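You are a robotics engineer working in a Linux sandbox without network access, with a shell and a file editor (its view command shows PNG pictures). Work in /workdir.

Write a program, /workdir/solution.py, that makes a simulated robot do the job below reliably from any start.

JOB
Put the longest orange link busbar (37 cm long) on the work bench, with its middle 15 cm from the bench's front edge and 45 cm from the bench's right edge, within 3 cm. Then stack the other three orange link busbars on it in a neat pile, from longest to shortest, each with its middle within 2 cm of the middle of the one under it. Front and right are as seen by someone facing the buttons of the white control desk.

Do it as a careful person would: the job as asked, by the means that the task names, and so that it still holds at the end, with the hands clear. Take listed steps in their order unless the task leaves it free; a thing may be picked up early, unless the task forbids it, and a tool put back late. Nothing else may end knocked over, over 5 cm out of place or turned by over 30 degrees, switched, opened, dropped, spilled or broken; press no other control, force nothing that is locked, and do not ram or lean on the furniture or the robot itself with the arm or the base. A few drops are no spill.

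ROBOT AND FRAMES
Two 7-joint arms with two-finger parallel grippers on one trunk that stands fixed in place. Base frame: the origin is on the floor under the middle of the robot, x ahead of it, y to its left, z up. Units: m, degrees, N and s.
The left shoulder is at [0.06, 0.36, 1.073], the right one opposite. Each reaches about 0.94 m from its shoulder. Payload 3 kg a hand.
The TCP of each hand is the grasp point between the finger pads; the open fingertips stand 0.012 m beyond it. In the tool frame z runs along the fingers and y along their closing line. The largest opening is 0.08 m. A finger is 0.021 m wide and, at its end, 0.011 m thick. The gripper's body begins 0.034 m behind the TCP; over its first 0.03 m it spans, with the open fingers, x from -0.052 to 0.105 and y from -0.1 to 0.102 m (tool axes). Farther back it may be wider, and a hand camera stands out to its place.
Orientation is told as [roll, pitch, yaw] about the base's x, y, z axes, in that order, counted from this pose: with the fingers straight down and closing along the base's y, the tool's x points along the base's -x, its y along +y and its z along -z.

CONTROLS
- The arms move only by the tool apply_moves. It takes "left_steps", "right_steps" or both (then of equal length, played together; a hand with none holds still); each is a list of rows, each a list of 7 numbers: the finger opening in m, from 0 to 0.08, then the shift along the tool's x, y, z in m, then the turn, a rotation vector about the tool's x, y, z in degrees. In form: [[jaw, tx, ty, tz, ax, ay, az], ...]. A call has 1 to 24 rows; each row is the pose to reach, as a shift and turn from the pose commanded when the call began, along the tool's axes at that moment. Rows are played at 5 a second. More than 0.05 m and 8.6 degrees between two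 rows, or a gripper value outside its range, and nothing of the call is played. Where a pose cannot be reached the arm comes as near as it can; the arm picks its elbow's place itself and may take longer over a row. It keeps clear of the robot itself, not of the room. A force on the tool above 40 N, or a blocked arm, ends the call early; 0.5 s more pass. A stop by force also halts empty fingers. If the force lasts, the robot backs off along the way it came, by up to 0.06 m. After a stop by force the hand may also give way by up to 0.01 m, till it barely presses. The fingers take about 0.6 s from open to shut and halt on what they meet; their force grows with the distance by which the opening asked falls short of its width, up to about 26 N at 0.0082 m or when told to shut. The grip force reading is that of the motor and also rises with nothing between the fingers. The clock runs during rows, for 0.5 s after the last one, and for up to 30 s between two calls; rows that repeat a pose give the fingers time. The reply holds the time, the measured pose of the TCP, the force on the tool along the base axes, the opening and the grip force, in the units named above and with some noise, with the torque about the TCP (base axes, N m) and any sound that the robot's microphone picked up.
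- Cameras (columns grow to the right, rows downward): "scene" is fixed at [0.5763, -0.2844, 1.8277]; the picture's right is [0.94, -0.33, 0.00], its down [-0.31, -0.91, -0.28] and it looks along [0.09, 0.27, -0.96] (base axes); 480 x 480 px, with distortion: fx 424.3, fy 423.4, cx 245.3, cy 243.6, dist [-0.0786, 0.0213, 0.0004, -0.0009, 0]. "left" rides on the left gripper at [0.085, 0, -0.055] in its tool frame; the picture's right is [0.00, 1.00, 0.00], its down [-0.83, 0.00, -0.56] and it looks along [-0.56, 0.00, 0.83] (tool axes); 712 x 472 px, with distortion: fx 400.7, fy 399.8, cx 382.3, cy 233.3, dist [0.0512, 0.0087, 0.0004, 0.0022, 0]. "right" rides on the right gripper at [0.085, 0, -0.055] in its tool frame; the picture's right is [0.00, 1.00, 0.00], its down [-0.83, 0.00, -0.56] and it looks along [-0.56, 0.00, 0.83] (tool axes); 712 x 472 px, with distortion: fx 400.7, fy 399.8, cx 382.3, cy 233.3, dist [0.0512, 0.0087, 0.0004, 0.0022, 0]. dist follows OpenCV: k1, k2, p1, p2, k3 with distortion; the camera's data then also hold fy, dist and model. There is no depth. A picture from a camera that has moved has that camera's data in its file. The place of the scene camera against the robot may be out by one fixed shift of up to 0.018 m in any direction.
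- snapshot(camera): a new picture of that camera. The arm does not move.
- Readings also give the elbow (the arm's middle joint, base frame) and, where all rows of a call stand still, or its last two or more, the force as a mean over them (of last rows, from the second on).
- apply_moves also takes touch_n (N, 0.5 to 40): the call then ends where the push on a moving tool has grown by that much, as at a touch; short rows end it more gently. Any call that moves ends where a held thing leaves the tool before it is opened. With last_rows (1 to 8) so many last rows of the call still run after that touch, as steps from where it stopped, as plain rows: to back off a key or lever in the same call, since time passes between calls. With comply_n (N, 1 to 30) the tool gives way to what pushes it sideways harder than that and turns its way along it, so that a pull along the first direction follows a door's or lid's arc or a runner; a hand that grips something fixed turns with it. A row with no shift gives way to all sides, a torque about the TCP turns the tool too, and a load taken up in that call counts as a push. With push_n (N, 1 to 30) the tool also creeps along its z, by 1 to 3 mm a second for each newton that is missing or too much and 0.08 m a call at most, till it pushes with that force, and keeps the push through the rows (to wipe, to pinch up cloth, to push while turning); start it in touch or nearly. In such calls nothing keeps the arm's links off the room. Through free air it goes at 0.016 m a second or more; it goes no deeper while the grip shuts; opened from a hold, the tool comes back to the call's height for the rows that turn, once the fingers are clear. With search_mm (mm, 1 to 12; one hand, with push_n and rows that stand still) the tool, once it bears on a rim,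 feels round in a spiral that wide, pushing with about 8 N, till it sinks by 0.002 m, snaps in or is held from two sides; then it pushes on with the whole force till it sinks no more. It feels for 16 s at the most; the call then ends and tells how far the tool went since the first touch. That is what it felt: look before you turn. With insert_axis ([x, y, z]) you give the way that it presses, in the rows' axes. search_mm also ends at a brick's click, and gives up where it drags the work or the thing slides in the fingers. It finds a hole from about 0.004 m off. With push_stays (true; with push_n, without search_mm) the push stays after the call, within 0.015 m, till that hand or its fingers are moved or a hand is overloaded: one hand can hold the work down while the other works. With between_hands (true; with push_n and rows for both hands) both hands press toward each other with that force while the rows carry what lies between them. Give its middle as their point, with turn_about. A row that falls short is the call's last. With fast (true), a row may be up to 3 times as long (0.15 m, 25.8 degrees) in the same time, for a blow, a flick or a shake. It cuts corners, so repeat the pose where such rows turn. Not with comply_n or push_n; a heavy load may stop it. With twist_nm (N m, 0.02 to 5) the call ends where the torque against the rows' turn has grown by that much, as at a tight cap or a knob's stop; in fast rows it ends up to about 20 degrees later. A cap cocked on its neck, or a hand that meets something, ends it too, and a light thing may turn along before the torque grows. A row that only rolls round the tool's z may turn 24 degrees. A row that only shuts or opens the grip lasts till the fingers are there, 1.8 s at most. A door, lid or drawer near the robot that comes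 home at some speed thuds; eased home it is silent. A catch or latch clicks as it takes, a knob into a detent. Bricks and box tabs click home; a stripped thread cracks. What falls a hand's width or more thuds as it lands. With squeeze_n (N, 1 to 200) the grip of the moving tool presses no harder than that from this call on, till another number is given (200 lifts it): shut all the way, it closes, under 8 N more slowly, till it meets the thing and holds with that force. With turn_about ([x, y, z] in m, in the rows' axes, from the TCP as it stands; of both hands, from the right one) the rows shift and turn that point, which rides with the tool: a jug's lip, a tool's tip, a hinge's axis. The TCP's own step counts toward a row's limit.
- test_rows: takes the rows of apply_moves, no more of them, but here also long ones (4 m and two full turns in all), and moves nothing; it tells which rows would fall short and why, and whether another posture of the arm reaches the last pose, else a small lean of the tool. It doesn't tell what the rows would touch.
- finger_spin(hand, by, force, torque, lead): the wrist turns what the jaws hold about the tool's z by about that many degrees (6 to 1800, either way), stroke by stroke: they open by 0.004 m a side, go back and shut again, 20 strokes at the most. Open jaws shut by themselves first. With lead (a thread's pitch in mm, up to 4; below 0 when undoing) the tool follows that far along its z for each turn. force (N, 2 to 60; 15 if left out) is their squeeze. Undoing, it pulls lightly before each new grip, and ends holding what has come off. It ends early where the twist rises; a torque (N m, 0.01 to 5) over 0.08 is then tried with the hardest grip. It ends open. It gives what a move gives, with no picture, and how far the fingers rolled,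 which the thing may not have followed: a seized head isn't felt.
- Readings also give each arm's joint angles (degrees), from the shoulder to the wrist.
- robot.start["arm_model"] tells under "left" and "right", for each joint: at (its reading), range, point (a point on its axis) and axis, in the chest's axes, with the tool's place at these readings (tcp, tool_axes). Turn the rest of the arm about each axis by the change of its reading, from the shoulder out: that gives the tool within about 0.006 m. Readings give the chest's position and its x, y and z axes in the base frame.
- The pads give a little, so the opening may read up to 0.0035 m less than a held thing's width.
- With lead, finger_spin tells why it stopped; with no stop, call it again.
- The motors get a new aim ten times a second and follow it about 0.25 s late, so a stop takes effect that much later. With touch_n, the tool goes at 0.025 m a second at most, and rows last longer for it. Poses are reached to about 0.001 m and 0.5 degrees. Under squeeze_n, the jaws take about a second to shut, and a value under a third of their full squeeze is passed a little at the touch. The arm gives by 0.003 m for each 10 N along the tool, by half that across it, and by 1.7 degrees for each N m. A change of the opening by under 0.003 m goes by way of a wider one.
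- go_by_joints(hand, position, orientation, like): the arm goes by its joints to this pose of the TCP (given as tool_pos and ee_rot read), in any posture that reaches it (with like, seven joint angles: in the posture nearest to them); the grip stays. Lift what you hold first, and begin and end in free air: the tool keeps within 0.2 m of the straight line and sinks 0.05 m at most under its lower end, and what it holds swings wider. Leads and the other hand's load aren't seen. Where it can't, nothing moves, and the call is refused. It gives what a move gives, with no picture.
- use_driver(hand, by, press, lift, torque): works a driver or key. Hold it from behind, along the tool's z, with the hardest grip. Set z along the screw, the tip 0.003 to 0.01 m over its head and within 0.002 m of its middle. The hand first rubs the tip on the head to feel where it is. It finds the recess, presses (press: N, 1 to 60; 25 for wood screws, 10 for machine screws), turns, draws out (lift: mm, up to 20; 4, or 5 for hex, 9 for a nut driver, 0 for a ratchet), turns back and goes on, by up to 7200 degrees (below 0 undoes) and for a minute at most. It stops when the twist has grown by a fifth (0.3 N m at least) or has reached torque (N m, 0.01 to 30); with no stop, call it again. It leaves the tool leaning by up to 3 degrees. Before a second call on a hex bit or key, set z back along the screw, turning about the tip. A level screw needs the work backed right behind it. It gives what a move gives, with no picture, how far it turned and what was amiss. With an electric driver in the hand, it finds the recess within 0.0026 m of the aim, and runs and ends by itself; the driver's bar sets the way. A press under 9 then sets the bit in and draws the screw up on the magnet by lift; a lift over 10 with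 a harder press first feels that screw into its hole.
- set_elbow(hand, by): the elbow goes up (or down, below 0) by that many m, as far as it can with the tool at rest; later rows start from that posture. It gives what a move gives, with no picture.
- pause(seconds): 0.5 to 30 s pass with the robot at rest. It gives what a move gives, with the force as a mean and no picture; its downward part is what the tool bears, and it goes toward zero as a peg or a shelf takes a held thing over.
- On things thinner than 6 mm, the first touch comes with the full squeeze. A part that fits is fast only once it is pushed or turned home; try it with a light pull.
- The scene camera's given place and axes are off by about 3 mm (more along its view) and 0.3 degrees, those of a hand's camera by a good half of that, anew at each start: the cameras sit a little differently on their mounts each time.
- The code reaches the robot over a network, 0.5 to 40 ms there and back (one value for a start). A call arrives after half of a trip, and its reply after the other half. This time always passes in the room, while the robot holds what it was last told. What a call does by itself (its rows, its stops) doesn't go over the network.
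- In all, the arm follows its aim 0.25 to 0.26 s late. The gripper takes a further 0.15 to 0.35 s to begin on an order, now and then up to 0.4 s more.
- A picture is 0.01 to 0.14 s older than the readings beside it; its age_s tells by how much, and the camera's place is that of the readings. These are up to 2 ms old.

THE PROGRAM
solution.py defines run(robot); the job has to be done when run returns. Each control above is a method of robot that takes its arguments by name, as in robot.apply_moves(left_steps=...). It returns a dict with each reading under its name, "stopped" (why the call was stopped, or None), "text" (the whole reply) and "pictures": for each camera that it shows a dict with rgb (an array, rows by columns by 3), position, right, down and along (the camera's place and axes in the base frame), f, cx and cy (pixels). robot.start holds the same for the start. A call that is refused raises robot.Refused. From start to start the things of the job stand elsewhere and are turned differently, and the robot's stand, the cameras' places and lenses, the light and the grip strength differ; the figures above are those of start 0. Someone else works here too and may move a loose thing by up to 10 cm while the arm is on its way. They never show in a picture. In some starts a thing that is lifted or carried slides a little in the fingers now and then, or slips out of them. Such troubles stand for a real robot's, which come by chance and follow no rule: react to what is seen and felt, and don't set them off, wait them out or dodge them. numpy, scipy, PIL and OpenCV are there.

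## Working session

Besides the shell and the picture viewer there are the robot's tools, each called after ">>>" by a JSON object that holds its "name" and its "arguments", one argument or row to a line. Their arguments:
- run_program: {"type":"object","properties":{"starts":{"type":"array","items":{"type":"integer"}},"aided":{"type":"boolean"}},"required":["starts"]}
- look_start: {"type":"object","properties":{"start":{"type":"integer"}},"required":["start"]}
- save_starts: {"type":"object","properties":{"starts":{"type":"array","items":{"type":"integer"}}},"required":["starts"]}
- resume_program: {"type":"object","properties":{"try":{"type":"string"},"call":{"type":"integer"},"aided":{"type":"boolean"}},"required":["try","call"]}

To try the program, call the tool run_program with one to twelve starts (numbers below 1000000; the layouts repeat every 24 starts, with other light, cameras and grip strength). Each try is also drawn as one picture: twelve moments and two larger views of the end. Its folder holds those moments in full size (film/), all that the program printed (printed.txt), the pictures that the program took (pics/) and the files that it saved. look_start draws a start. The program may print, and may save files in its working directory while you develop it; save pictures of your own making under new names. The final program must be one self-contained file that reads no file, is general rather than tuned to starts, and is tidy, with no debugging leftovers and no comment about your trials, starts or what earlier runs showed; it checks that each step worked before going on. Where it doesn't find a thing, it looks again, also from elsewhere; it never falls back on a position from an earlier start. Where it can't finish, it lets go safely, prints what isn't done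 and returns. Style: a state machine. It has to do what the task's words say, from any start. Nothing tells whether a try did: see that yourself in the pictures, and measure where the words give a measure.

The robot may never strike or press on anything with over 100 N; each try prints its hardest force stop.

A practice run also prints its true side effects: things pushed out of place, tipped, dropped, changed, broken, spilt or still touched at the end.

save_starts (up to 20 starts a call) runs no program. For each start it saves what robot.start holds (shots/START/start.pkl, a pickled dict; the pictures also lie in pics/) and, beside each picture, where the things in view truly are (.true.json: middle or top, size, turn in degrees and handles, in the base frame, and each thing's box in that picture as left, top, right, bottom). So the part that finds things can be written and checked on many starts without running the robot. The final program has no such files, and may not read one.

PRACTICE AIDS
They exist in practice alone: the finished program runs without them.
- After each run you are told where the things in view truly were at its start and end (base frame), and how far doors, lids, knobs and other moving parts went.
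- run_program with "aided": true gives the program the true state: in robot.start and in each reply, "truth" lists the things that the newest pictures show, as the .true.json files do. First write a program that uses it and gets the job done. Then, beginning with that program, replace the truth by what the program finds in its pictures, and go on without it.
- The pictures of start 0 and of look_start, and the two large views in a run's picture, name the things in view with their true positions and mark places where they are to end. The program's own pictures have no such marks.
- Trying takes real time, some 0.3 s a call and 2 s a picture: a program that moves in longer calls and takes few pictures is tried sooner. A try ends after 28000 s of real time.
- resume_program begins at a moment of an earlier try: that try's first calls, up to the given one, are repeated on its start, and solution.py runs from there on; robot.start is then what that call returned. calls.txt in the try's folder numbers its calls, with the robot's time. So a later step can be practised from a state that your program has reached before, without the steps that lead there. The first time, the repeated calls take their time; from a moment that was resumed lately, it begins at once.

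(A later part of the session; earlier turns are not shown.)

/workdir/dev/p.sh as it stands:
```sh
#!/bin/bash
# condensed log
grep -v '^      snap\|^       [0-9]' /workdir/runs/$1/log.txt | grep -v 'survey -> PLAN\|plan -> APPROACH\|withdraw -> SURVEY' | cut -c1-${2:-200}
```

```bash
cd /workdir && cat src/b_plan.py
```

```text
# ------------------------------------------------------ what is known of the bench

class Bench:
    """The bench top: its height, its front and right edge, the room on it and the bars.

    The bars are kept by length, in the order in which they came to lie, so of two
    that overlap the later one is on top.
    """

    TRIM = 0.005  # the bare top ends this far inside the bench's edges

    def __init__(self, z, front, right):
        self.z = z
        self.felt = False  # whether a touch has confirmed z
        self.leftward = front[1]
        self.inward = np.array([self.leftward[1], -self.leftward[0]])
        self.corner = ((front[0] @ self.inward - self.TRIM) * self.inward
                       + (right[0] @ self.leftward - self.TRIM) * self.leftward)
        self.goal = Bar(BAR_LENGTHS[0], self.place(FROM_FRONT, FROM_RIGHT),
                        np.arctan2(self.leftward[1], self.leftward[0]))
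        self.bars = {}
        self.moves_label_down = Counter()
        self.taken = self.inside(map_points()) > 0
        self.room_map = None

    def place(self, from_front, from_right):
        return self.corner + np.multiply.outer(from_front, self.inward) + np.multiply.outer(from_right, self.leftward)

    def inside(self, points):
        return np.minimum((points - self.corner) @ self.inward, (points - self.corner) @ self.leftward)

    def underside(self, bar):
        return self.z + bar.level * BAR_HEIGHT

    def top(self, bar):
        return self.z + bar.top

    def room(self, points):
        """The distance of points from the nearest thing on the bench that is no bar, below 0 inside it."""
        cells = np.moveaxis((points - [MAP_X[0], MAP_Y[0]]) / CELL, -1, 0)
        return ndimage.map_coordinates(self.room_map, cells, order=1, mode="nearest")

    def others(self, bar):
        return [other for other in self.bars.values() if other.length != bar.length]

    def settled(self, bar):
        """The bar with the level at which it rests if it was laid there last."""
        below = [other.level for other in self.others(bar) if other.gap(bar.middle) < 0]
        return replace(bar, level=1 + max(below, default=-1))

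    def forget(self, bar):
        self.bars.pop(bar.length, None)

    def record(self, bar):
        """Notes that a bar has come to lie somewhere new."""
        self.forget(bar)
        self.bars[bar.length] = self.settled(bar)

    def topmost(self, bar):
        """The bar that has to be lifted first to free this one: itself if nothing lies on it."""
        order = list(self.bars)
        for length in order[order.index(bar.length) + 1:]:
            if bar.overlaps(self.bars[length]):
                return self.topmost(self.bars[length])
        return bar

    def needs_turning(self, bar):
        """Whether the bar has fallen over. One that could not be turned back in many moves may stay label down."""
        return bar.on_edge or (not bar.label_up and self.moves_label_down[bar.length] < 8)

    def piled(self):
        """How many bars, from the longest on, lie where and how the job wants them."""
        for count, length in enumerate(BAR_LENGTHS):
            bar = self.bars.get(length)
            tolerance = PILE_TOLERANCE if count else GOAL_TOLERANCE
            in_place = bar and bar.level == count and bar.lies_like(self.target(count), *tolerance)
            if not in_place or self.needs_turning(bar):
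                return count
        return len(BAR_LENGTHS)

    def target(self, count):
        """Where the next bar belongs when so many are piled."""
        below = self.bars[BAR_LENGTHS[count - 1]] if count else self.goal
        return replace(below, length=BAR_LENGTHS[count], level=count)

    def identify(self, views, place):
        """The bar that the views show at about this place and level, or None."""
        sightings = [locate(view, place, self.top(place), 0.12, 0.016, lengths=BAR_LENGTHS) for view in views]
        sightings = [seen for seen in sightings if seen and seen.measured]
        return max(sightings, key=lambda seen: seen.score).bar if sightings else None

    def update_bars(self, views):
        """Keeps the bars that are still in place and those under them, then searches for the others."""
        known, lost = list(self.bars.values()), self.missing()
        kept, new = {}, []
        for bar in reversed(known):
            covered = any(bar.overlaps(upper) for upper in [*kept.values(), *new])
            seen = bar if covered else self.identify(views, bar)
            if seen and seen.length == bar.length:
                kept[bar.length] = bar if seen.lies_like(bar, *SURVEY_TOLERANCE) else seen
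            elif seen and seen.length in lost and seen.length not in self.bars:
                kept[bar.length] = bar
                new.append(self.identify(views, replace(seen, level=bar.level + 1)) or seen)
                lost.remove(seen.length)
            else:
                lost.append(bar.length)
        while lost:
            found = find_bars([view.without([*kept.values(), *new], self.z, 0.003) for view in views], self.z)
            bar = first(map(found.get, lost))
            if bar is None:
                break
            new.append(bar)
            lost.remove(bar.length)
            kept.update({under.length: under for under in known if under.length in lost and under.overlaps(bar)})
            lost = [length for length in lost if length not in kept]
        self.bars = {bar.length: kept[bar.length] for bar in known if bar.length in kept}
        for bar in reversed(new):
            self.record(bar)

    def missing(self):
        return [length for length in BAR_LENGTHS if length not in self.bars]

    def find_bar_on_edge(self, views):
        """Searches for a missing bar that has come to stand on its narrow side."""
        views = [view.without(self.bars.values(), self.z, 0.003) for view in views]
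        sightings = [seen for view in views for seen in sightings_in(view, self.z + BAR_WIDTH, self.missing(), True)
                     if seen.centred and seen.score > 0.1 * seen.bar.width]
        if sightings:
            self.record(max(sightings, key=lambda seen: seen.score).bar)

    def update_room(self, views):
        """Maps as taken whatever the views show that is neither bare bench nor a bar."""
        places = map_points()
        bars = list(self.bars.values())
        bare, seen = np.zeros((2, *self.taken.shape), bool)
        for view in views:
            cells = bare_bench(view, self.z, bars)
            bare |= cells
            seen |= cells.any() & (view.sample(view.usable, places, self.z) > 0.9)
        rim = np.min([bar.gap(places) - bar.top + BAR_HEIGHT for bar in bars], axis=0)
        unclear = np.where(seen, ~bare, self.taken) & (self.inside(places) > 0.02)
        solid = ndimage.binary_opening(unclear & (rim > 0.024), iterations=2)
        self.taken = ndimage.binary_dilation(solid, iterations=5, mask=unclear & (rim > 0))
        inside, outside = ndimage.distance_transform_edt(self.taken), ndimage.distance_transform_edt(~self.taken)
        self.room_map = CELL * (outside - inside)


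# ---------------------------------------------------------------- planning

def rectangle(along, aside):
    spans = [np.linspace(low, high, int((high - low) / 0.012) + 2) for low, high in (along, aside)]
    return np.stack(np.meshgrid(*spans), axis=-1).reshape(-1, 2)


def footprint(bar):
    return rectangle((-bar.length / 2, bar.length / 2), (-BAR_WIDTH / 2, BAR_WIDTH / 2))


def spread(shape, middles, yaws):
    """The points of a shape for each of several places and yaws."""
    yaws = np.broadcast_to(yaws, len(middles))
    return middles[:, None] + shape[:, :1] * heading(yaws)[:, None] + shape[:, 1:] * across(yaws)[:, None]


def sweep(places):
    """Middles and yaws, closely spaced, on the straight ways between the places."""
    poses = []
    for start, end in zip(places, places[1:]):
        count = int(np.linalg.norm(end.middle - start.middle) / 0.015 + abs(end.yaw - start.yaw) / 0.08) + 2
        poses.append(np.linspace([*start.middle, start.yaw], [*end.middle, end.yaw], count))
    poses = np.concatenate(poses)
    return poses[:, :2], poses[:, 2]


def offsets_on(bar, margin):
    """Places along the bar, from its middle outward up to about this margin from its ends."""
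    return sorted(ticks(bar.length / 2 - margin, 0.01), key=abs)


def facing(hand, bar):
    """The bar with its yaw told so that this hand's wrist can take it."""
    return replace(bar, yaw=bar.yaw % np.pi - (np.pi if hand == "left" else 0))


# The low parts of the gripper's body and its camera, from above.
UPRIGHT_HAND = np.concatenate([rectangle((-0.036, 0.036), (-0.102, 0.102)), rectangle((-0.105, 0.052), (-0.03, 0.03))])
LEANING_HAND = rectangle((-0.016, 0.095), (-0.102, 0.102))


@dataclass(frozen=True)
class Grip:
    """How a hand meets a bar: how far along it from its middle, and opened how wide.

    The fingers pinch the bar's sides, or else they press on its top. Then the hand may also
    stand aside of the bar's middle line, be turned against the bar, and lean.
    """
    hand: str
    offset: float = 0.0
    opening: float = 0.04
    presses: bool = False
    aside: float = 0.0
    turn: float = 0.0
    lean: float = 0.0

    @property
    def depth(self):
        """How far the fingertips reach below the TCP."""
        return FINGERTIP * np.cos(self.lean) + FINGER_WIDTH / 2 * np.sin(self.lean)

    def tcp(self, bar):
        return bar.middle + self.offset * heading(bar.yaw) + self.aside * across(bar.yaw)

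    def yaw(self, bar):
        return bar.yaw + self.turn

    def _on_bar(self, shape):
        return spread(shape, np.array([[self.offset, self.aside]]), self.turn)[0]

    def body(self):
        return self._on_bar(LEANING_HAND if self.lean else UPRIGHT_HAND)

    def fingers(self):
        one = rectangle((-FINGER_WIDTH / 2, FINGER_WIDTH / 2), (self.opening / 2, self.opening / 2 + FINGER_THICKNESS))
        return self._on_bar(np.concatenate([one, one * [1, -1]]))

    def stretch(self, middles, yaws):
        """How far the wrist is from its shoulder when the bar is at each of these places."""
        wrists = spread(self._on_bar(np.array([[WRIST * np.sin(self.lean), 0]])), middles, yaws)[:, 0]
        return np.linalg.norm(wrists - SHOULDER[self.hand], axis=-1)


@dataclass
class Move:
    """One bar taken from where it lies along a route of places to its end, or turned over where it lies."""
    bar: Bar
    grip: Grip
    route: list
    end: Bar
    turns_over: bool = False


class Planner:
    """Chooses the next move. One hand lays the whole pile, so that its camera's errors cancel."""

    CENTRED = 0.021   # a grip this near the middle carries a bar level
    BAR_ROOM = 0.037  # from a bar's outline to the middle line of the next, for a finger between them
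    BESIDE = 0.06     # from here the carrying hand's camera sees the pile
    STUB = 0.028      # from the pinch to the bar's end when it is turned over

    def __init__(self, bench, failed_grips, hand_room, lean=0.0):
        self.bench = bench
        self.failed_grips = failed_grips
        self.hand_room = hand_room  # between the gripper's body and other things
        self.lean = lean  # of a hand that drags
        self.stacker = min(HANDS, key=lambda hand: np.linalg.norm(bench.goal.middle - SHOULDER[hand]))
        self.count = bench.piled()
        self.target = bench.target(self.count)
        self.wanted = bench.bars[self.target.length]
        self.loose = [bar for bar in bench.others(self.wanted) if bar.length not in BAR_LENGTHS[:self.count]]

    def urgent(self):
        """The bars that lie on the next one or in its place, or else that one itself."""
        if self.bench.topmost(self.wanted) is not self.wanted:
            return [self.bench.topmost(self.wanted)]
        in_the_way = [bar for bar in self.loose if self.target.gap(bar.points()).min() < self.BAR_ROOM]
        return [self.bench.topmost(bar) for bar in in_the_way] or [self.wanted]

    def by_carrying(self):
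        bars = self.urgent()
        advance = self.turn_over if self.bench.needs_turning(self.wanted) else self.stack
        return (bars[0] is self.wanted and advance(self.wanted)) or first(map(self.set_aside, bars))

    def by_dragging(self):
        return first(map(self.drag, self.urgent()))

    def by_making_room(self):
        """A move that takes another bar away from one that cannot be moved."""
        stuck = self.urgent()[0]
        near = [self.bench.topmost(bar) for bar in [self.wanted, *self.loose]
                if bar is not stuck and stuck.gap(bar.points()).min() < 2.5 * self.BAR_ROOM]
        return first(self.set_aside(bar, away_from=stuck) for bar in near) or first(map(self.drag, near))

    def fits(self, grip, bar, middles, reach=REACH):
        """For each of these middles of the bar: whether the grip is in reach and touches nothing else."""
        body, fingers = spread(grip.body(), middles, bar.yaw), spread(grip.fingers(), middles, bar.yaw)
        fits = (grip.stretch(middles, bar.yaw) < reach) & (abs(grip.yaw(bar)) < WRIST_TURN)
        fits &= self.bench.room(body).min(axis=1) > self.hand_room
        for other in self.bench.others(bar):
            if grip.lean and other.top > 2 * BAR_HEIGHT:
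                fits &= other.gap(body).min(axis=1) > 0.005
            if other.level >= bar.level:
                margin = 0.003 if grip.presses else 0.004 + 0.003 * (other.level - bar.level)
                fits &= other.gap(fingers).min(axis=1) > margin
        return fits

    def can_pinch(self, bar):
        """Whether the bar seems to lie flat, and grips on it have not failed again and again."""
        return not bar.on_edge and sum(bar.gap(spot) < 0.005 for spot in self.failed_grips) < 3

    def first_fit(self, grips, bar):
        """The first of these grips that fits the bar and has not failed there too often, or None."""
        return first(grip for grip in grips if self.fits(grip, bar, bar.middle[None])[0]
                     and sum(np.linalg.norm(grip.tcp(bar) - spot) < 0.012 for spot in self.failed_grips) < 2)

    def best_pinch(self, bar, hand):
        grips = (Grip(hand, offset, opening) for offset in offsets_on(bar, 0.025) for opening in (0.04, 0.032))
        return self.first_fit(grips, facing(hand, bar)) if self.can_pinch(bar) else None

    def best_press(self, bar, hand, slant):
        """The press for a drag at this slant to the bar's width. The fingers, spread if they can be, go abreast."""
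        bar = facing(hand, bar)
        yaw = half_turn(bar.yaw + np.pi / 2 + slant) - (SIDE[hand] * np.pi if self.lean else 0)
        asides = (0, -0.005, 0.005) if self.lean else (0, -0.006, 0.006, -0.012, 0.012)
        opening = 0.004 if slant else 0.06
        grips = (Grip(hand, offset, opening, True, aside, yaw - bar.yaw, self.lean)
                 for aside in asides for offset in offsets_on(bar, opening / 2 + 0.025))
        return self.first_fit(grips, bar)

    def stack(self, bar):
        """The move that lays the bar on the pile, if one can."""
        start, end = facing(self.stacker, bar), facing(self.stacker, self.target)
        grip = self.best_pinch(bar, self.stacker)
        if grip is None or abs(grip.offset) > self.CENTRED:
            return None
        stops = [replace(end, middle=end.middle + side * self.BESIDE * across(end.yaw)) for side in (-1, 1)]
        for stop in sorted(stops, key=lambda stop: np.linalg.norm(stop.middle - start.middle)) if self.count else [end]:
            route = self.route(grip, start, stop)
            if route and self.passable(grip, [stop, end]):
                return Move(start, grip, route, end)
        return None

    def can_turn_over(self, hand, bar, middles):
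        """For each of these middles: whether the hand has room at both ends of the bar, and reach to raise it."""
        offsets = np.linspace(-1, 1, 5) * (bar.length / 2 - self.STUB)
        return np.all([self.fits(Grip(hand, offset), facing(hand, bar), middles, REACH - 0.07)
                       for offset in offsets], axis=0)

    def turn_over(self, bar):
        """The move that turns the bar label up where it lies, if one can."""
        if self.can_pinch(bar) and bar.level == 0 and self.bench.inside(bar.points()).min() > 0.045:
            for hand in HANDS:
                if self.can_turn_over(hand, bar, bar.middle[None])[0]:
                    start = facing(hand, bar)
                    return Move(start, Grip(hand, self.STUB - bar.length / 2), [], start, turns_over=True)
        return None

    def set_aside(self, bar, away_from=None):
        """The shortest carry to a free spot, best one from which the bar can be laid on the pile."""
        bench = self.bench
        grips = list(filter(None, (self.best_pinch(bar, hand) for hand in HANDS)))
        from_front, from_right = np.meshgrid(np.arange(0.05, 0.36, 0.01), np.arange(0.15, 1.1, 0.02))
        spots = bench.place(from_front.ravel(), from_right.ravel())
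        spots = spots[np.linalg.norm(spots - bar.middle, axis=1) > 0.025]
        options = []
        for yaw in (bench.goal.yaw, bar.yaw) if grips else ():
            laid = replace(bar, yaw=yaw, level=0)
            middles, costs = self.rate_spots(laid, spots)
            costs += 0.2 * abs(np.sin(yaw - bench.goal.yaw)) + np.linalg.norm(middles - bar.middle, axis=1)
            if away_from:
                costs[away_from.gap(spread(footprint(laid), middles, yaw)).min(axis=1) < 3 * self.BAR_ROOM] = np.inf
            for grip in grips:
                end = facing(grip.hand, laid)
                options += [(costs[i] + 3 * abs(grip.offset), grip, replace(end, middle=middles[i]))
                            for i in np.flatnonzero(self.fits(grip, end, middles) & (costs < np.inf))]
        for _, grip, end in sorted(options, key=lambda option: option[0])[:300:3]:
            start = facing(grip.hand, bar)
            route = self.route(grip, start, end)
            if route:
                return Move(start, grip, route, end)
        return None

    def drag(self, bar):
        """The shortest slide, best sideways, to where the bar can be pinched and carried off."""
        laid = replace(bar, level=0, on_edge=False)
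        ways = np.array([way for way in ticks(0.14, 0.01) if abs(way) > 0.015])
        options = []
        for slant in np.radians([0, -30, 30, -60, 60, 90]):
            middles = bar.middle + np.outer(ways, across(bar.yaw + slant))
            costs = abs(ways) + 0.08 * bool(slant) + 0.5 * self.least_offsets(laid, middles)
            for press in filter(None, (self.best_press(bar, hand, slant) for hand in HANDS)):
                end = facing(press.hand, laid)
                options += [(costs[i] + abs(press.offset), press, replace(end, middle=middles[i]))
                            for i in np.flatnonzero(self.fits(press, end, middles) & (costs < np.inf))]
        for _, press, end in sorted(options, key=lambda option: option[0]):
            start = facing(press.hand, bar)
            if self.bench.inside(end.points()).min() > 0.015 and self.passable(press, [start, end]):
                if self.set_aside(end):
                    return Move(start, press, [end], end)
        return None

    def least_offsets(self, bar, middles):
        """For each of these middles: how near to it the bar can be pinched with ease."""
        grips = [Grip(hand, offset, 0.044) for hand in HANDS for offset in offsets_on(bar, 0.03)]
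        fits = [self.fits(grip, facing(grip.hand, bar), middles, REACH - 0.01) for grip in grips]
        return np.where(fits, [[abs(grip.offset)] for grip in grips], np.inf).min(axis=0)

    def rate_spots(self, bar, middles):
        """Those of these middles at which the bar lies clear of all else and can be taken again, and their costs."""
        bench, turn = self.bench, self.bench.needs_turning(bar)
        line = spread(rectangle((-bar.length / 2, bar.length / 2), (0, 0)), middles, bar.yaw)
        gaps = np.min([other.gap(line).min(axis=1) for other in [bench.goal, *bench.others(bar)]], axis=0)
        free = (gaps > self.BAR_ROOM + 0.008) & (bench.room(line).min(axis=1) > 0.03)
        free &= bench.inside(line).min(axis=1) > (0.055 if turn else 0.03)
        middles, gaps = middles[free], gaps[free]
        costs = np.full(len(middles), np.inf)
        for hand in HANDS:
            ready = self.can_turn_over(hand, bar, middles) if turn else hand == self.stacker
            cost = 1 - ready + 4 * np.maximum(Grip(hand).stretch(middles, bar.yaw) - (REACH - 0.03), 0)
            costs = np.minimum(costs, np.where(self.fits(Grip(hand), facing(hand, bar), middles), cost, np.inf))
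        costs += (0.5 * np.linalg.norm(middles - bench.goal.middle, axis=1)
                  + 5 * np.maximum(self.BAR_ROOM + 0.02 - gaps, 0) + 3 * np.maximum(0.07 - bench.inside(middles), 0))
        return middles[costs < np.inf], costs[costs < np.inf]

    def route(self, grip, start, end):
        """The places to pass: straight to the end, or else by way of one nearby."""
        shifts = sorted(rectangle((-0.12, 0.06), (-0.12, 0.12))[::3], key=np.linalg.norm)
        routes = [[end]] + [[replace(start, middle=start.middle + shift), end] for shift in shifts]
        return first(route for route in routes if self.passable(grip, [start, *route]))

    def passable(self, grip, places):
        """Whether the way is in reach and over the bench, and nowhere leads too near to something."""
        bench, bar = self.bench, places[0]
        middles, yaws = sweep(places)
        if grip.stretch(middles, yaws).max() > REACH or bench.inside(middles).min() < 0:
            return False
        checks = [(bench.room, footprint(bar), 0.01), (bench.room, grip.body(), self.hand_room)]
        if grip.presses:
            checks += [(other.gap, footprint(bar), 0.01) for other in bench.others(bar)]
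        for distance, shape, wanted in checks:
            room = distance(spread(shape, middles, yaws)).min(axis=1)
            if room.min() < min(wanted, room[0]) - 0.002:
                return False
        return True


def plan_move(bench, failed_grips):
    """The next move: with ample room for the hand if possible, rather carried than dragged, and rather upright.

    The map counts a thing's shadow as part of it, so a little less than no room is still enough.
    """
    ample, little, least = (Planner(bench, failed_grips, hand_room) for hand_room in (0.012, 0.002, -0.008))
    leaning = Planner(bench, failed_grips, 0.0, LEAN)
    ways = (ample.by_carrying, little.by_carrying, little.by_dragging, leaning.by_dragging,
            least.by_carrying, least.by_dragging, little.by_making_room)
    return first(way() for way in ways)


def carrying_height(bench, grip, start, end):
    """For a bar's underside: as low as clears all on the way, so that a bar that slips does not fall far."""
    shape = np.concatenate([footprint(start), replace(grip, opening=BAR_WIDTH).fingers()])
    swept = spread(shape, *sweep([start, end]))
    tops = [bench.top(other) for other in bench.others(start) if other.gap(swept).min() < 0.015]
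    return max(tops, default=bench.z) + 0.014
```

```bash
cd /workdir && cat src/c_act.py; cat dev/h_turn.py; cat dev/build.sh; cat dev/footer.py
```

```text
# ------------------------------------------------------------------ moving

def tool_axes(roll, pitch, yaw):
    return Rotation.from_euler("xyz", [roll, pitch, yaw]).as_matrix() @ np.diag([-1.0, 1.0, -1.0])


class Arms:
    """Moves the hands in the base frame and keeps the newest readings."""

    def __init__(self, robot):
        self.robot = robot
        self.reading = robot.start
        self.opening = {hand: FULL_OPENING for hand in HANDS}
        self.lean = {hand: 0.0 for hand in HANDS}
        self.camera_error = {hand: 0.0 for hand in HANDS}  # along the fingers' closing line

    def tcp(self, hand):
        return np.array(self.reading[f"{hand}_tool_pos"], float)

    def angles(self, hand):
        """Roll, pitch and yaw; the yaw is told within the turn that the wrist allows."""
        roll, pitch, yaw = np.radians(self.reading[f"{hand}_ee_rot"])
        centre = -SIDE[hand] * np.pi / 2
        return np.array([roll, pitch, centre + (yaw - centre + np.pi) % (2 * np.pi) - np.pi])

    def yaw(self, hand):
        return self.angles(hand)[2]

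    def width(self, hand):
        return self.reading[f"{hand}_grip_width"]

    def pinches(self, hand):
        return self.opening[hand] == 0 and self.width(hand) > 0.004

    def holds_bar(self, hand):
        return self.pinches(hand) and abs(self.width(hand) - BAR_WIDTH) < 0.005

    def move(self, goals, step=0.04, **options):
        """Takes each named hand straight to a position and a yaw. Tells whether all got there.

        A hand that is told to push finds its height by itself.
        """
        steered = np.array([1, 1, "push_n" not in options, 1, 1, 1])

        def way_left(hand):
            position, yaw = goals[hand]
            return steered * (np.array([*position, 0, self.lean[hand], yaw]) - [*self.tcp(hand), *self.angles(hand)])

        shortfalls = 0
        while shortfalls < 2:
            ways = {hand: way_left(hand) for hand in goals}
            sizes = np.linalg.norm(np.reshape(list(ways.values()), (-1, 2, 3)), axis=2)
            count = int((sizes / [step, min(4 * step, 0.13)]).max()) + 1
            shares = np.arange(1, min(count, 22) + 1) / count
            rows = {f"{hand}_steps": [self._row(hand, way * share) for share in [*shares, shares[-1]]]
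                    for hand, way in ways.items()}
            self.reading = self.robot.apply_moves(**rows, **options)
            if self.reading["stopped"]:
                return False
            if any(np.linalg.norm((way_left(hand) - way * (1 - shares[-1]))[:3]) > 0.006 for hand, way in ways.items()):
                shortfalls += 1
            elif count == len(shares):
                return True
        return False

    def _row(self, hand, change):
        now = tool_axes(*self.angles(hand))
        turn = Rotation.from_matrix(now.T @ tool_axes(*(self.angles(hand) + change[3:]))).as_rotvec(degrees=True)
        return [self.opening[hand], *map(float, now.T @ change[:3]), *map(float, turn)]

    def go(self, hand, xy, z, yaw, step=0.04, **options):
        return self.move({hand: (at_height(xy, z), yaw)}, step, **options)

    def rise(self, hand, z, step=0.02):
        return self.tcp(hand)[2] > z - 0.002 or self.go(hand, self.tcp(hand)[:2], z, self.yaw(hand), step)

    def feel_down(self, hand, xy, z, yaw):
        """Sinks slowly towards z. Tells whether the hand, or what it holds, came to rest on something."""
        self.go(hand, xy, z, yaw, step=0.0018, touch_n=4)
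        return bool(self.reading["stopped"])

    def press_along(self, hand, xy, yaw, force):
        """Moves over to a place while the hand bears down with this force."""
        return self.go(hand, xy, 0.0, yaw, step=0.004, push_n=force, touch_n=15)

    def set_opening(self, hand, opening, **options):
        self.opening[hand] = opening
        self.reading = self.robot.apply_moves(**{f"{hand}_steps": [[opening, 0, 0, 0, 0, 0, 0]] * 6}, **options)

    def look(self, hand):
        picture = dict(self.robot.snapshot(camera=hand)["pictures"][hand])
        for key in ("position", "right", "down", "along"):
            picture[key] = np.asarray(picture[key], float)
        axes = tool_axes(*self.angles(hand))
        picture["position"] = picture["position"] - self.camera_error[hand] * axes[:, 1]
        return View(picture, self.tcp(hand), axes, self.width(hand))

    def look_from(self, right, left, z, yaw=0.0):
        """The views of both hands from these places: ahead, or turned towards each other by the yaw."""
        for hand in HANDS:
            self.opening[hand], self.lean[hand] = FULL_OPENING, 0.0
        self.move({"right": (at_height(right, z), yaw), "left": (at_height(left, z), -yaw)})
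        return [self.look(hand) for hand in HANDS]


# ------------------------------------------------------- the state machine

class State(Enum):
    FIND_BENCH = auto()
    SURVEY = auto()
    PLAN = auto()
    APPROACH = auto()
    GRIP = auto()
    CARRY = auto()
    CHECK_PILE = auto()
    SET_DOWN = auto()
    RELEASE = auto()
    DRAG = auto()
    TURN_OVER = auto()
    WITHDRAW = auto()
    FINISH = auto()
    DONE = auto()


class Job:
    """Each state is the method of its name, which does one step, checks it and returns the next state."""

    MOST_SURVEYS = 40
    HOVER = 0.13  # the TCP's height over the bench for a look at one bar
    SWIVEL = 65   # a bar turns in the fingers by its own weight under this squeeze, in N per squared length

    # From the bench's front edge, from its right edge for each hand, the height over it, and the yaw.
    LOOKOUTS = ((0.0, 0.37, 0.87, 0.42, 0.0), (FROM_FRONT, 0.3, 1.0, 0.26, np.pi / 2),
                (0.06, 0.22, 0.72, 0.36, 0.0), (0.03, 0.55, 1.05, 0.36, 0.0))

    def __init__(self, robot):
        self.arms = Arms(robot)
        self.bench = None
        self.move = None
        self.surveys = 0
        self.fruitless_plans = 0
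        self.failed_grips = []
        self.hang = 0.0  # from the TCP down to the held bar's underside
        self.trouble = "the tries ran out"

    def run(self):
        state = State.FIND_BENCH
        while state is not State.DONE:
            try:
                state = getattr(self, state.name.lower())()
            except (self.arms.robot.Refused, ValueError, cv2.error) as error:
                print(f"The step {state.name} failed: {error}")
                self.trouble = f"the step {state.name} failed"
                state = {State.FIND_BENCH: State.FINISH, State.WITHDRAW: State.FINISH,
                         State.FINISH: State.DONE}.get(state, State.WITHDRAW)
        self.report()

    def find_bench(self):
        """Finds the bench's height from two views of the bars, and then its front and right edge."""
        views = []
        for shift in np.array([(0, 0), (-0.1, -0.15), (0.06, 0.12), (-0.05, -0.3)]):
            views += self.arms.look_from(shift + (0.45, -0.5), shift + (0.45, 0.3), 1.3)
            views += self.arms.look_from(shift + (0.57, -0.3), shift + (0.57, 0.22), 1.3)
            pairs = list(zip(views[0::4] + views[1::4], views[2::4] + views[3::4]))
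            bars_at = height_of_bars(pairs, np.arange(0.7, 1.0, 0.004))
            if bars_at is None:
                continue
            z = bars_at - BAR_HEIGHT / 2
            bars = list(find_bars(views, z).values())
            edges = bench_edges(views, z, bars) if bars else None
            if edges:
                self.bench = Bench(z, *edges)
                for bar in bars:
                    self.bench.record(bar)
                self.bench.update_room(views)
                return State.SURVEY
        self.trouble = "the bench's edges or the bars were not found"
        return State.FINISH

    def survey(self):
        """Looks over the bench, from further places too while a bar is missing or no move was found."""
        bench = self.bench
        self.surveys += 1
        known, views = bench.bars, []
        for done, (from_front, right, left, height, yaw) in enumerate(self.LOOKOUTS):
            views += self.arms.look_from(bench.place(from_front, right), bench.place(from_front, left),
                                         bench.z + height, yaw)
            bench.bars = known
            bench.update_bars(views)
            if not bench.missing() and done >= self.fruitless_plans:
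                break
        if bench.missing():
            bench.find_bar_on_edge(views)
        if bench.bars:
            bench.update_room(views)
        return State.PLAN

    def plan(self):
        """Ends the job if the pile was seen complete, else chooses the next move."""
        count = self.bench.piled()
        if count == len(BAR_LENGTHS) or self.surveys > self.MOST_SURVEYS:
            return State.FINISH
        found = BAR_LENGTHS[count] in self.bench.bars
        self.move = plan_move(self.bench, self.failed_grips) if found else None
        if self.move:
            self.fruitless_plans = 0
            self.bench.moves_label_down[self.move.bar.length] += not self.move.bar.label_up
            return State.APPROACH
        self.fruitless_plans += 1
        self.failed_grips.clear()
        if self.fruitless_plans < len(self.LOOKOUTS):
            return State.SURVEY
        self.trouble = "no safe way to move the next bar was found" if found else "the next bar was not found"
        return State.FINISH

    def approach(self):
        """Comes down over the bar in two stages, and at each makes sure that it still lies there."""
        arms, bench, move = self.arms, self.bench, self.move
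        grip, hand = move.grip, move.grip.hand
        idle = HANDS[1 - HANDS.index(hand)]
        apart = [other for other in bench.others(move.bar) if not other.overlaps(move.bar)]
        arms.opening[hand], arms.lean[hand] = grip.opening, grip.lean
        goals = {hand: (at_height(grip.tcp(move.bar), bench.z + self.HOVER), grip.yaw(move.bar)),
                 idle: (at_height(SHOULDER[idle] + (0.34, 0.14 * SIDE[idle]), bench.z + 0.4), 0.0)}
        for tolerance in ((0.025, 0.022, 6), (0.012, 0.007, 3)):
            if not arms.move(goals):
                return self.grip_failed("the hand did not get over the bar")
            view, top = arms.look(hand), bench.top(move.bar)
            if grip.presses and view.orange_share(move.bar.points(), top) > 0.4:
                return State.DRAG
            seen = locate(view.without(apart, bench.z, 0.002), move.bar, top, 0.12, 0.025)
            if not (seen and (seen.centred or not move.bar.label_up) and seen.bar.lies_like(move.bar, *tolerance)):
                bench.forget(move.bar)
                return self.grip_failed("the bar is not where it was seen before")
            bar = bench.bars[seen.bar.length] = bench.settled(seen.bar)
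            if bar.length in BAR_LENGTHS[:bench.piled()]:
                return State.WITHDRAW
            if bar.label_up != move.bar.label_up:
                return self.grip_failed("the bar lies the other way up")
            move.bar = bar
            goals = {hand: (at_height(grip.tcp(bar), bench.top(bar) + 0.04), grip.yaw(bar))}
        return State.DRAG if grip.presses else State.GRIP

    def grip(self):
        """Feels for the bench beside the bar, or stops at the bar under it, and shuts the fingers just above."""
        arms, bench, move = self.arms, self.bench, self.move
        bar, hand, spot = move.bar, move.grip.hand, move.grip.tcp(move.bar)
        flush = bench.underside(bar) + FINGERTIP
        touched = arms.feel_down(hand, spot, flush + (0.001 if bar.level else -0.012), bar.yaw)
        error = arms.tcp(hand)[2] - flush
        if bar.level == 0 and touched and error < (0.003 if bench.felt else 0.0065):
            bench.z, bench.felt, flush = bench.z + error, True, flush + error
        elif error > 0.003 or bar.level == 0:
            return self.grip_failed("the fingers did not come down beside the bar")
        arms.go(hand, spot, flush + 0.001, bar.yaw)
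        arms.set_opening(hand, 0.0, squeeze_n=self.SWIVEL * bar.length ** 2 if move.turns_over else 200)
        if not arms.holds_bar(hand):
            return self.grip_failed("the fingers did not close on the bar")
        self.hang = arms.tcp(hand)[2] - bench.underside(bar)
        return State.TURN_OVER if move.turns_over else State.CARRY

    def grip_failed(self, why):
        print(f"No grip: {why}.")
        self.failed_grips.append(self.move.grip.tcp(self.move.bar))
        return State.WITHDRAW

    def carry(self):
        """Lifts the bar, makes sure of where it is held, and takes it along its route."""
        move = self.move
        planned = move.grip
        if not self.lift_for(move.route[0]):
            return self.carry_failed()
        self.check_hold()
        if abs(move.grip.offset - planned.offset) > 0.02:
            move.grip = planned
            return self.grip_failed("the bar was not caught where it was meant to be")
        if not all(map(self.carry_to, move.route)):
            return self.carry_failed()
        return State.CHECK_PILE if move.end.level else State.SET_DOWN

    def lift_for(self, place):
        """Lifts the held bar as high as the way to this place needs. Tells whether it is still held."""
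        grip = self.move.grip
        z = carrying_height(self.bench, grip, self.held_bar(), place) + self.hang
        return self.arms.rise(grip.hand, z, step=0.006) and self.arms.holds_bar(grip.hand)

    def carry_to(self, place):
        """Takes the held bar over this place. Tells whether it got there."""
        arms, grip = self.arms, self.move.grip
        return (self.lift_for(place) and arms.go(grip.hand, grip.tcp(place), arms.tcp(grip.hand)[2], place.yaw, 0.02)
                and arms.holds_bar(grip.hand))

    def carry_failed(self):
        self.arms.set_opening(self.move.grip.hand, 0.0, squeeze_n=200)
        if self.arms.pinches(self.move.grip.hand):
            print("The hand was stopped on its way; setting the bar down there.")
        else:
            print("The bar slipped out of the fingers.")
        self.bench.forget(self.move.bar)
        return State.WITHDRAW

    def held_bar(self):
        hand = self.move.grip.hand
        yaw = self.arms.yaw(hand)
        middle = self.arms.tcp(hand)[:2] - self.move.grip.offset * heading(yaw)
        return replace(self.move.bar, middle=middle, yaw=yaw, level=0)

    def bar_at_fingers(self):
        """The bar between the fingers as a new picture shows it, or None."""
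        hand = self.move.grip.hand
        top = self.arms.tcp(hand)[2] - self.hang + BAR_HEIGHT
        seen = locate(self.arms.look(hand), self.held_bar(), top, 0.1, 0.008, degrees=3)
        return seen.bar if seen and seen.centred else None

    def check_hold(self):
        """Measures where along the bar it is held. The fingers centre it, so what shows aside is the camera's error."""
        arms, move = self.arms, self.move
        hand, bar = move.grip.hand, self.bar_at_fingers()
        if bar:
            from_middle = arms.tcp(hand)[:2] - bar.middle
            move.grip = replace(move.grip, offset=from_middle @ heading(bar.yaw))
            arms.camera_error[hand] = np.clip(arms.camera_error[hand] - from_middle @ across(bar.yaw), -0.005, 0.005)

    def check_pile(self):
        """Looks at the pile from beside it, and aims at where its top bar lies now."""
        bench, move = self.bench, self.move
        hand, below = move.grip.hand, bench.bars[BAR_LENGTHS[move.end.level - 1]]
        if not self.lift_for(move.end):
            return self.carry_failed()
        seen = locate(self.arms.look(hand), below, bench.top(below), 0.08, 0.02)
        if seen and seen.centred and not seen.bar.lies_like(below, 0.007, 0.005, 4):
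            bench.bars[below.length] = seen.bar
        if seen and bench.piled() >= move.end.level:
            move.end = facing(hand, bench.target(move.end.level))
            return State.SET_DOWN
        print("The pile is not as it was left; putting the bar back.")
        move.end = move.bar
        return State.SET_DOWN if all(map(self.carry_to, move.route[-2::-1])) else self.carry_failed()

    def set_down(self):
        """Goes over the move's end, allows for any slide in the fingers, and sinks till the bar rests."""
        arms, move = self.arms, self.move
        hand, end = move.grip.hand, move.end
        if not self.carry_to(end):
            return self.carry_failed()
        aim = move.grip.tcp(end)
        self.check_hold()
        if np.linalg.norm(move.grip.tcp(end) - aim) > 0.003 and not self.carry_to(end):
            return self.carry_failed()
        rested = arms.feel_down(hand, move.grip.tcp(end), self.bench.underside(end) + self.hang - 0.008, end.yaw)
        if not arms.holds_bar(hand):
            return self.carry_failed()
        return State.RELEASE if rested else State.WITHDRAW

    def release(self):
        """Opens the fingers and measures where the bar has come to lie."""
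        self.arms.set_opening(self.move.grip.hand, self.move.grip.opening - 0.002)
        laid, seen = self.held_bar(), self.bar_at_fingers()
        self.bench.record(seen if seen and not seen.lies_like(laid, 0.003, 0.003, 2) else laid)
        self.failed_grips.clear()
        return State.WITHDRAW

    def drag(self):
        """Slides a bar that cannot be gripped, with the fingertips pressed on its top. One on its edge falls flat."""
        arms, grip, bar = self.arms, self.move.grip, self.move.bar
        hand, spot, yaw = grip.hand, grip.tcp(bar), grip.yaw(bar)
        flush = self.bench.underside(bar) + grip.depth
        self.bench.forget(bar)
        if not (arms.go(hand, spot, flush + 0.04, yaw, step=0.02) and arms.feel_down(hand, spot, flush - 0.005, yaw)):
            return self.grip_failed("the fingertips did not come down on the bar")
        force = 3 if grip.lean or arms.tcp(hand)[2] > flush + 2 * BAR_HEIGHT else 6
        arms.press_along(hand, spot, yaw, force)
        arms.press_along(hand, grip.tcp(self.move.end), yaw, force)
        self.failed_grips.append(spot)
        return State.WITHDRAW

    def turn_over(self):
        """Raises the lightly pinched end till the bar hangs, stands it on its tip and lays it down the other way."""
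        arms, grip, bar = self.arms, self.move.grip, self.move.bar
        hand, span, low = grip.hand, bar.length - Planner.STUB, arms.tcp(grip.hand)[2]
        hanging, leaning, lying = (grip.tcp(bar) + share * span * heading(bar.yaw) for share in (0.15, 0.8, 1.0))
        self.bench.forget(bar)
        if not (arms.go(hand, hanging, low + span + 0.005, bar.yaw, step=0.015)
                and arms.feel_down(hand, hanging, low + 0.85 * span, bar.yaw)
                and arms.press_along(hand, leaning, bar.yaw, 3)
                and arms.go(hand, lying, low + 0.02, bar.yaw, step=0.005, touch_n=15)):
            return self.carry_failed()
        return State.WITHDRAW

    def withdraw(self):
        """Sets down whatever is still held, right where it is, and lifts the hands straight up."""
        arms, bench = self.arms, self.bench
        for hand in HANDS:
            if arms.pinches(hand):
                arms.feel_down(hand, arms.tcp(hand)[:2], bench.z + FINGERTIP - 0.005, arms.yaw(hand))
                arms.set_opening(hand, min(arms.width(hand) + 0.012, FULL_OPENING))
                bench.forget(self.move.bar)
            arms.rise(hand, bench.z + self.HOVER)
        return State.SURVEY if self.surveys <= self.MOST_SURVEYS else State.FINISH

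    def finish(self):
        """Takes both hands up and back from the bench."""
        for hand in HANDS:
            self.arms.rise(hand, 1.1)
        self.arms.move({hand: (at_height(SHOULDER[hand] + (0.36, 0), 1.25), 0.0) for hand in HANDS})
        return State.DONE

    def report(self):
        count = self.bench.piled() if self.bench else 0
        if count == len(BAR_LENGTHS):
            print("Done: the four busbars are piled at the spot, from longest to shortest.")
        else:
            missing = ", ".join(f"{length * 100:.0f} cm" for length in BAR_LENGTHS[count:])
            print(f"Not done: {self.trouble}. Busbars that are not in their place: {missing}.")


def run(robot):
    Job(robot).run()

_INV = {0.248, 0.288, 0.328, 0.368}
_locate = locate
def locate(view, guess, *a, **k):
    seen = _locate(view, replace(guess, label_up=True) if guess.length in _INV else guess, *a, **k)
    if seen and seen.bar.length in _INV: seen.bar = replace(seen.bar, label_up=not seen.bar.label_up)
    return seen
def _turn(job, name, s):
    job.MOST_SURVEYS = 45
    if s is State.TURN_OVER:
        L = job.move.bar.length; _INV.discard(L); robot = job.arms.robot; am = robot.apply_moves
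        def spy(**k):
            r = am(**k); T = [t for t in robot.__getattr__('snapshot')(camera='scene')['truth'] if t['name'] == 'link busbar' and t['size'][0] == L]
            if T: print('          bar', T[0]['centre'], T[0]['yaw'], T[0]['tilt'])
            return r
        robot.apply_moves = spy
    if name == 'withdraw': vars(job.arms.robot).pop('apply_moves', None)
_HOOKS.append(_turn)
#!/bin/bash
# build.sh [final | HOOKFILE]
cd /workdir; cat src/a_see.py src/b_plan.py src/c_act.py > dev/core.py
if [ "$1" = final ]; then cp dev/core.py solution.py; else cat dev/core.py dev/footer.py $1 > solution.py; fi
python3 -c "import ast;ast.parse(open('/workdir/solution.py').read())"


# ---- development logging
import pickle as _pickle, time as _time, traceback as _tb
_LOG = []
_TXT = []
_print = print
_HOOKS = []
def print(*a):
    _TXT.append(' '.join(map(str, a)))
    if _TXT[-1].startswith(("Done", "Not done", "Traceback", "The step")): _print(*a)
def _fmt(b): return f"{b.length}:({b.middle[0]:.4f},{b.middle[1]:.4f},{np.degrees(b.yaw):.1f},L{b.level}{'' if b.label_up else ',EDGE' if b.on_edge else ',DOWN'})"
def run(robot):
    job = Job(robot); cur = {'s': ''}
    def truth(r): return [(t['size'][0], t['centre'], t['yaw'], t['tilt']) for t in r.get('truth') or [] if t['name'] == 'link busbar']
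    class Proxy:
        start = robot.start; Refused = robot.Refused
        def __getattr__(self, n): return getattr(robot, n)
        def snapshot(self, camera):
            r = robot.snapshot(camera=camera); p = dict(r['pictures'][camera]); a = job.arms
            p['rgb'] = cv2.imencode('.png', p['rgb'])[1]
            _LOG.append(dict(tag=cur['s'], hand=camera, pic=p, pose=(a.tcp(camera), tool_axes(*a.angles(camera))), jaw=a.width(camera), truth=r.get('truth'), t=a.reading['time_s'], bench=_pickle.dumps({k: (v if k != 'bars' else [vars(b) for b in v.values()]) for k, v in vars(job.bench).items() if k in ('z', 'corner', 'leftward', 'bars')} if job.bench else None)))
            print('      snap', len(_LOG) - 1, camera, truth(r) or '')
            for L, c, y, t in truth(r):
                o = cur.get(L)
                if o and job.arms.opening[camera] != 0 and cur['s'] != 'release' and (np.hypot(c[0] - o[0][0], c[1] - o[0][1]) > .003 or abs((y - o[1] + 90) % 180 - 90) > 2): print('   TRUTH moved', L, o, '->', (c, y, t), 'snap', len(_LOG) - 1)
                cur[L] = (c, y, t)
            return r
        def apply_moves(self, **k):
            r = robot.apply_moves(**k)
            for h in HANDS:
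                if h + '_steps' in k:
                    print('      ', r['time_s'], h, len(k[h + '_steps']), r[h + '_tool_pos'], r[h + '_ee_rot'], 'F', r[h + '_ft_force'], 'M', r[h + '_moment'], 'w', r[h + '_grip_width'], r[h + '_grip_force'], (r['stopped'] or '')[:110])
            for line in r['text'].split('\n'):
                if not line.startswith(('left', 'right', 'time_s', 'chest', 'stopped in row', 'stops so far')): print('     TEXT', line[:250])
            return r
    job.arms.robot = Proxy()
    move = job.arms.move
    def logged_move(goals, *a, **k):
        ok = move(goals, *a, **k)
        if not ok and not job.arms.reading['stopped']: print('   SHORT', {h: (g[0].round(3), round(np.degrees(g[1])), job.arms.tcp(h), job.arms.reading[h + '_joint angles']) for h, g in goals.items()})
        return ok
    job.arms.move = logged_move
    def wrap(name):
        f = getattr(job, name)
        def g():
            cur['s'] = name; t = _time.process_time(); s = f()
            print(f"[{job.arms.reading['time_s']}] {name} -> {s.name} cpu {_time.process_time() - t:.1f}")
            b, m = job.bench, job.move
            if name == 'find_bench' and b: print('   BENCH', round(b.z, 4), b.corner.round(4), _fmt(b.goal))
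            if name in ('survey', 'release'): print('   BARS', *map(_fmt, b.bars.values()), 'piled', b.piled())
            if name == 'plan' and s is State.APPROACH: print('   MOVE', m.grip.hand, round(m.grip.offset, 3), m.grip.opening, 'DRAG' * m.grip.presses + 'LEAN' * bool(m.grip.lean) + (str(round(np.degrees(m.grip.turn))) if m.grip.presses else ''), 'TURN' * m.turns_over, _fmt(m.bar), '->', *map(_fmt, m.route), '=>', _fmt(m.end))
            if name == 'approach': print('   AT', _fmt(m.bar))
            if name in ('carry', 'set_down'): print('   HOLD', round(m.grip.offset, 4), 'cam', round(job.arms.camera_error[m.grip.hand], 4), 'hang', round(job.hang, 4), 'z', round(b.z, 4))
            for hook in _HOOKS: s = hook(job, name, s) or s
            return s
        setattr(job, name, g)
    for s in State:
        if s is not State.DONE: wrap(s.name.lower())
    try: job.run()
    except Exception: print(_tb.format_exc())
    open('log.txt', 'w').write('\n'.join(_TXT))
    _pickle.dump(_LOG, open('log.pkl', 'wb'))
```

```bash
cd /workdir && ls; ls runs 2>/dev/null | tail -30; cat dev/ev.sh dev/q.sh dev/v.py
```

```text
dev
pics
runs
shots
solution.py
src
start0
013_start14
013_start7
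014_start21
014_start3
014_start6
014_start9
015_start17
015_start18
015_start20
015_start23
015_start3
015_start9
016_start21
016_start6
017_start10
017_start21
018_start10
018_start14
019_start0
019_start23
019_start7
020_start19
021_start17
021_start18
021_start20
021_start23
021_start3
021_start9
022_start23
022_start9
#!/bin/bash
# events only: ev.sh RUN...
for r in "$@"; do echo "== $r"; grep -v "^      snap\|^       [0-9]" runs/$r/log.txt | grep "INJECT\|No grip\|slipped\|stopped on\|SHORT\|DRAG[-0-9L]\|TURN \|pile is not\|thud\|Not done\|failed\|Traceback" | sed -E "s/0\.(368|328|288|248):/\1:/g; s/0\.([0-9]{3})[0-9]?/.\1/g; s/ => .*//; s/^ *//" | cut -c1-${W:-110}; done
#!/bin/bash
# very condensed log: q.sh RUN [from-pattern] [lines]
dev/p.sh $1 400 | grep -v 'TEXT stops\|cpu [0-9.]*$\|HOLD\| AT ' | sed -E "s/0\.(368|328|288|248):/\1:/g; s/0\.([0-9]{3})[0-9]?/.\1/g" | uniq | awk -v p="${2:-BENCH}" '$0~p{f=1} f' | head -${3:-60} | cut -c1-170
# v.py run scale ids... : pictures, raw and with the orange mask
import sys;sys.path[:0]=['dev']
from data import *; from mont import montage; from show import *
from core import *
l=load(sys.argv[1]); ims=[];tags=[]
for a in sys.argv[3:]:
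    e=l[int(a.rstrip('s'))]; v=View(e['pic'],*e['pose'],e['jaw'])
    ims.append(sleeve(v) if a.endswith('s') else e['pic']['rgb']); tags.append(a+' '+e['tag'])
montage(ims,'dev/m.png',2 if float(sys.argv[2])>.7 else 3,float(sys.argv[2]),tags)
```

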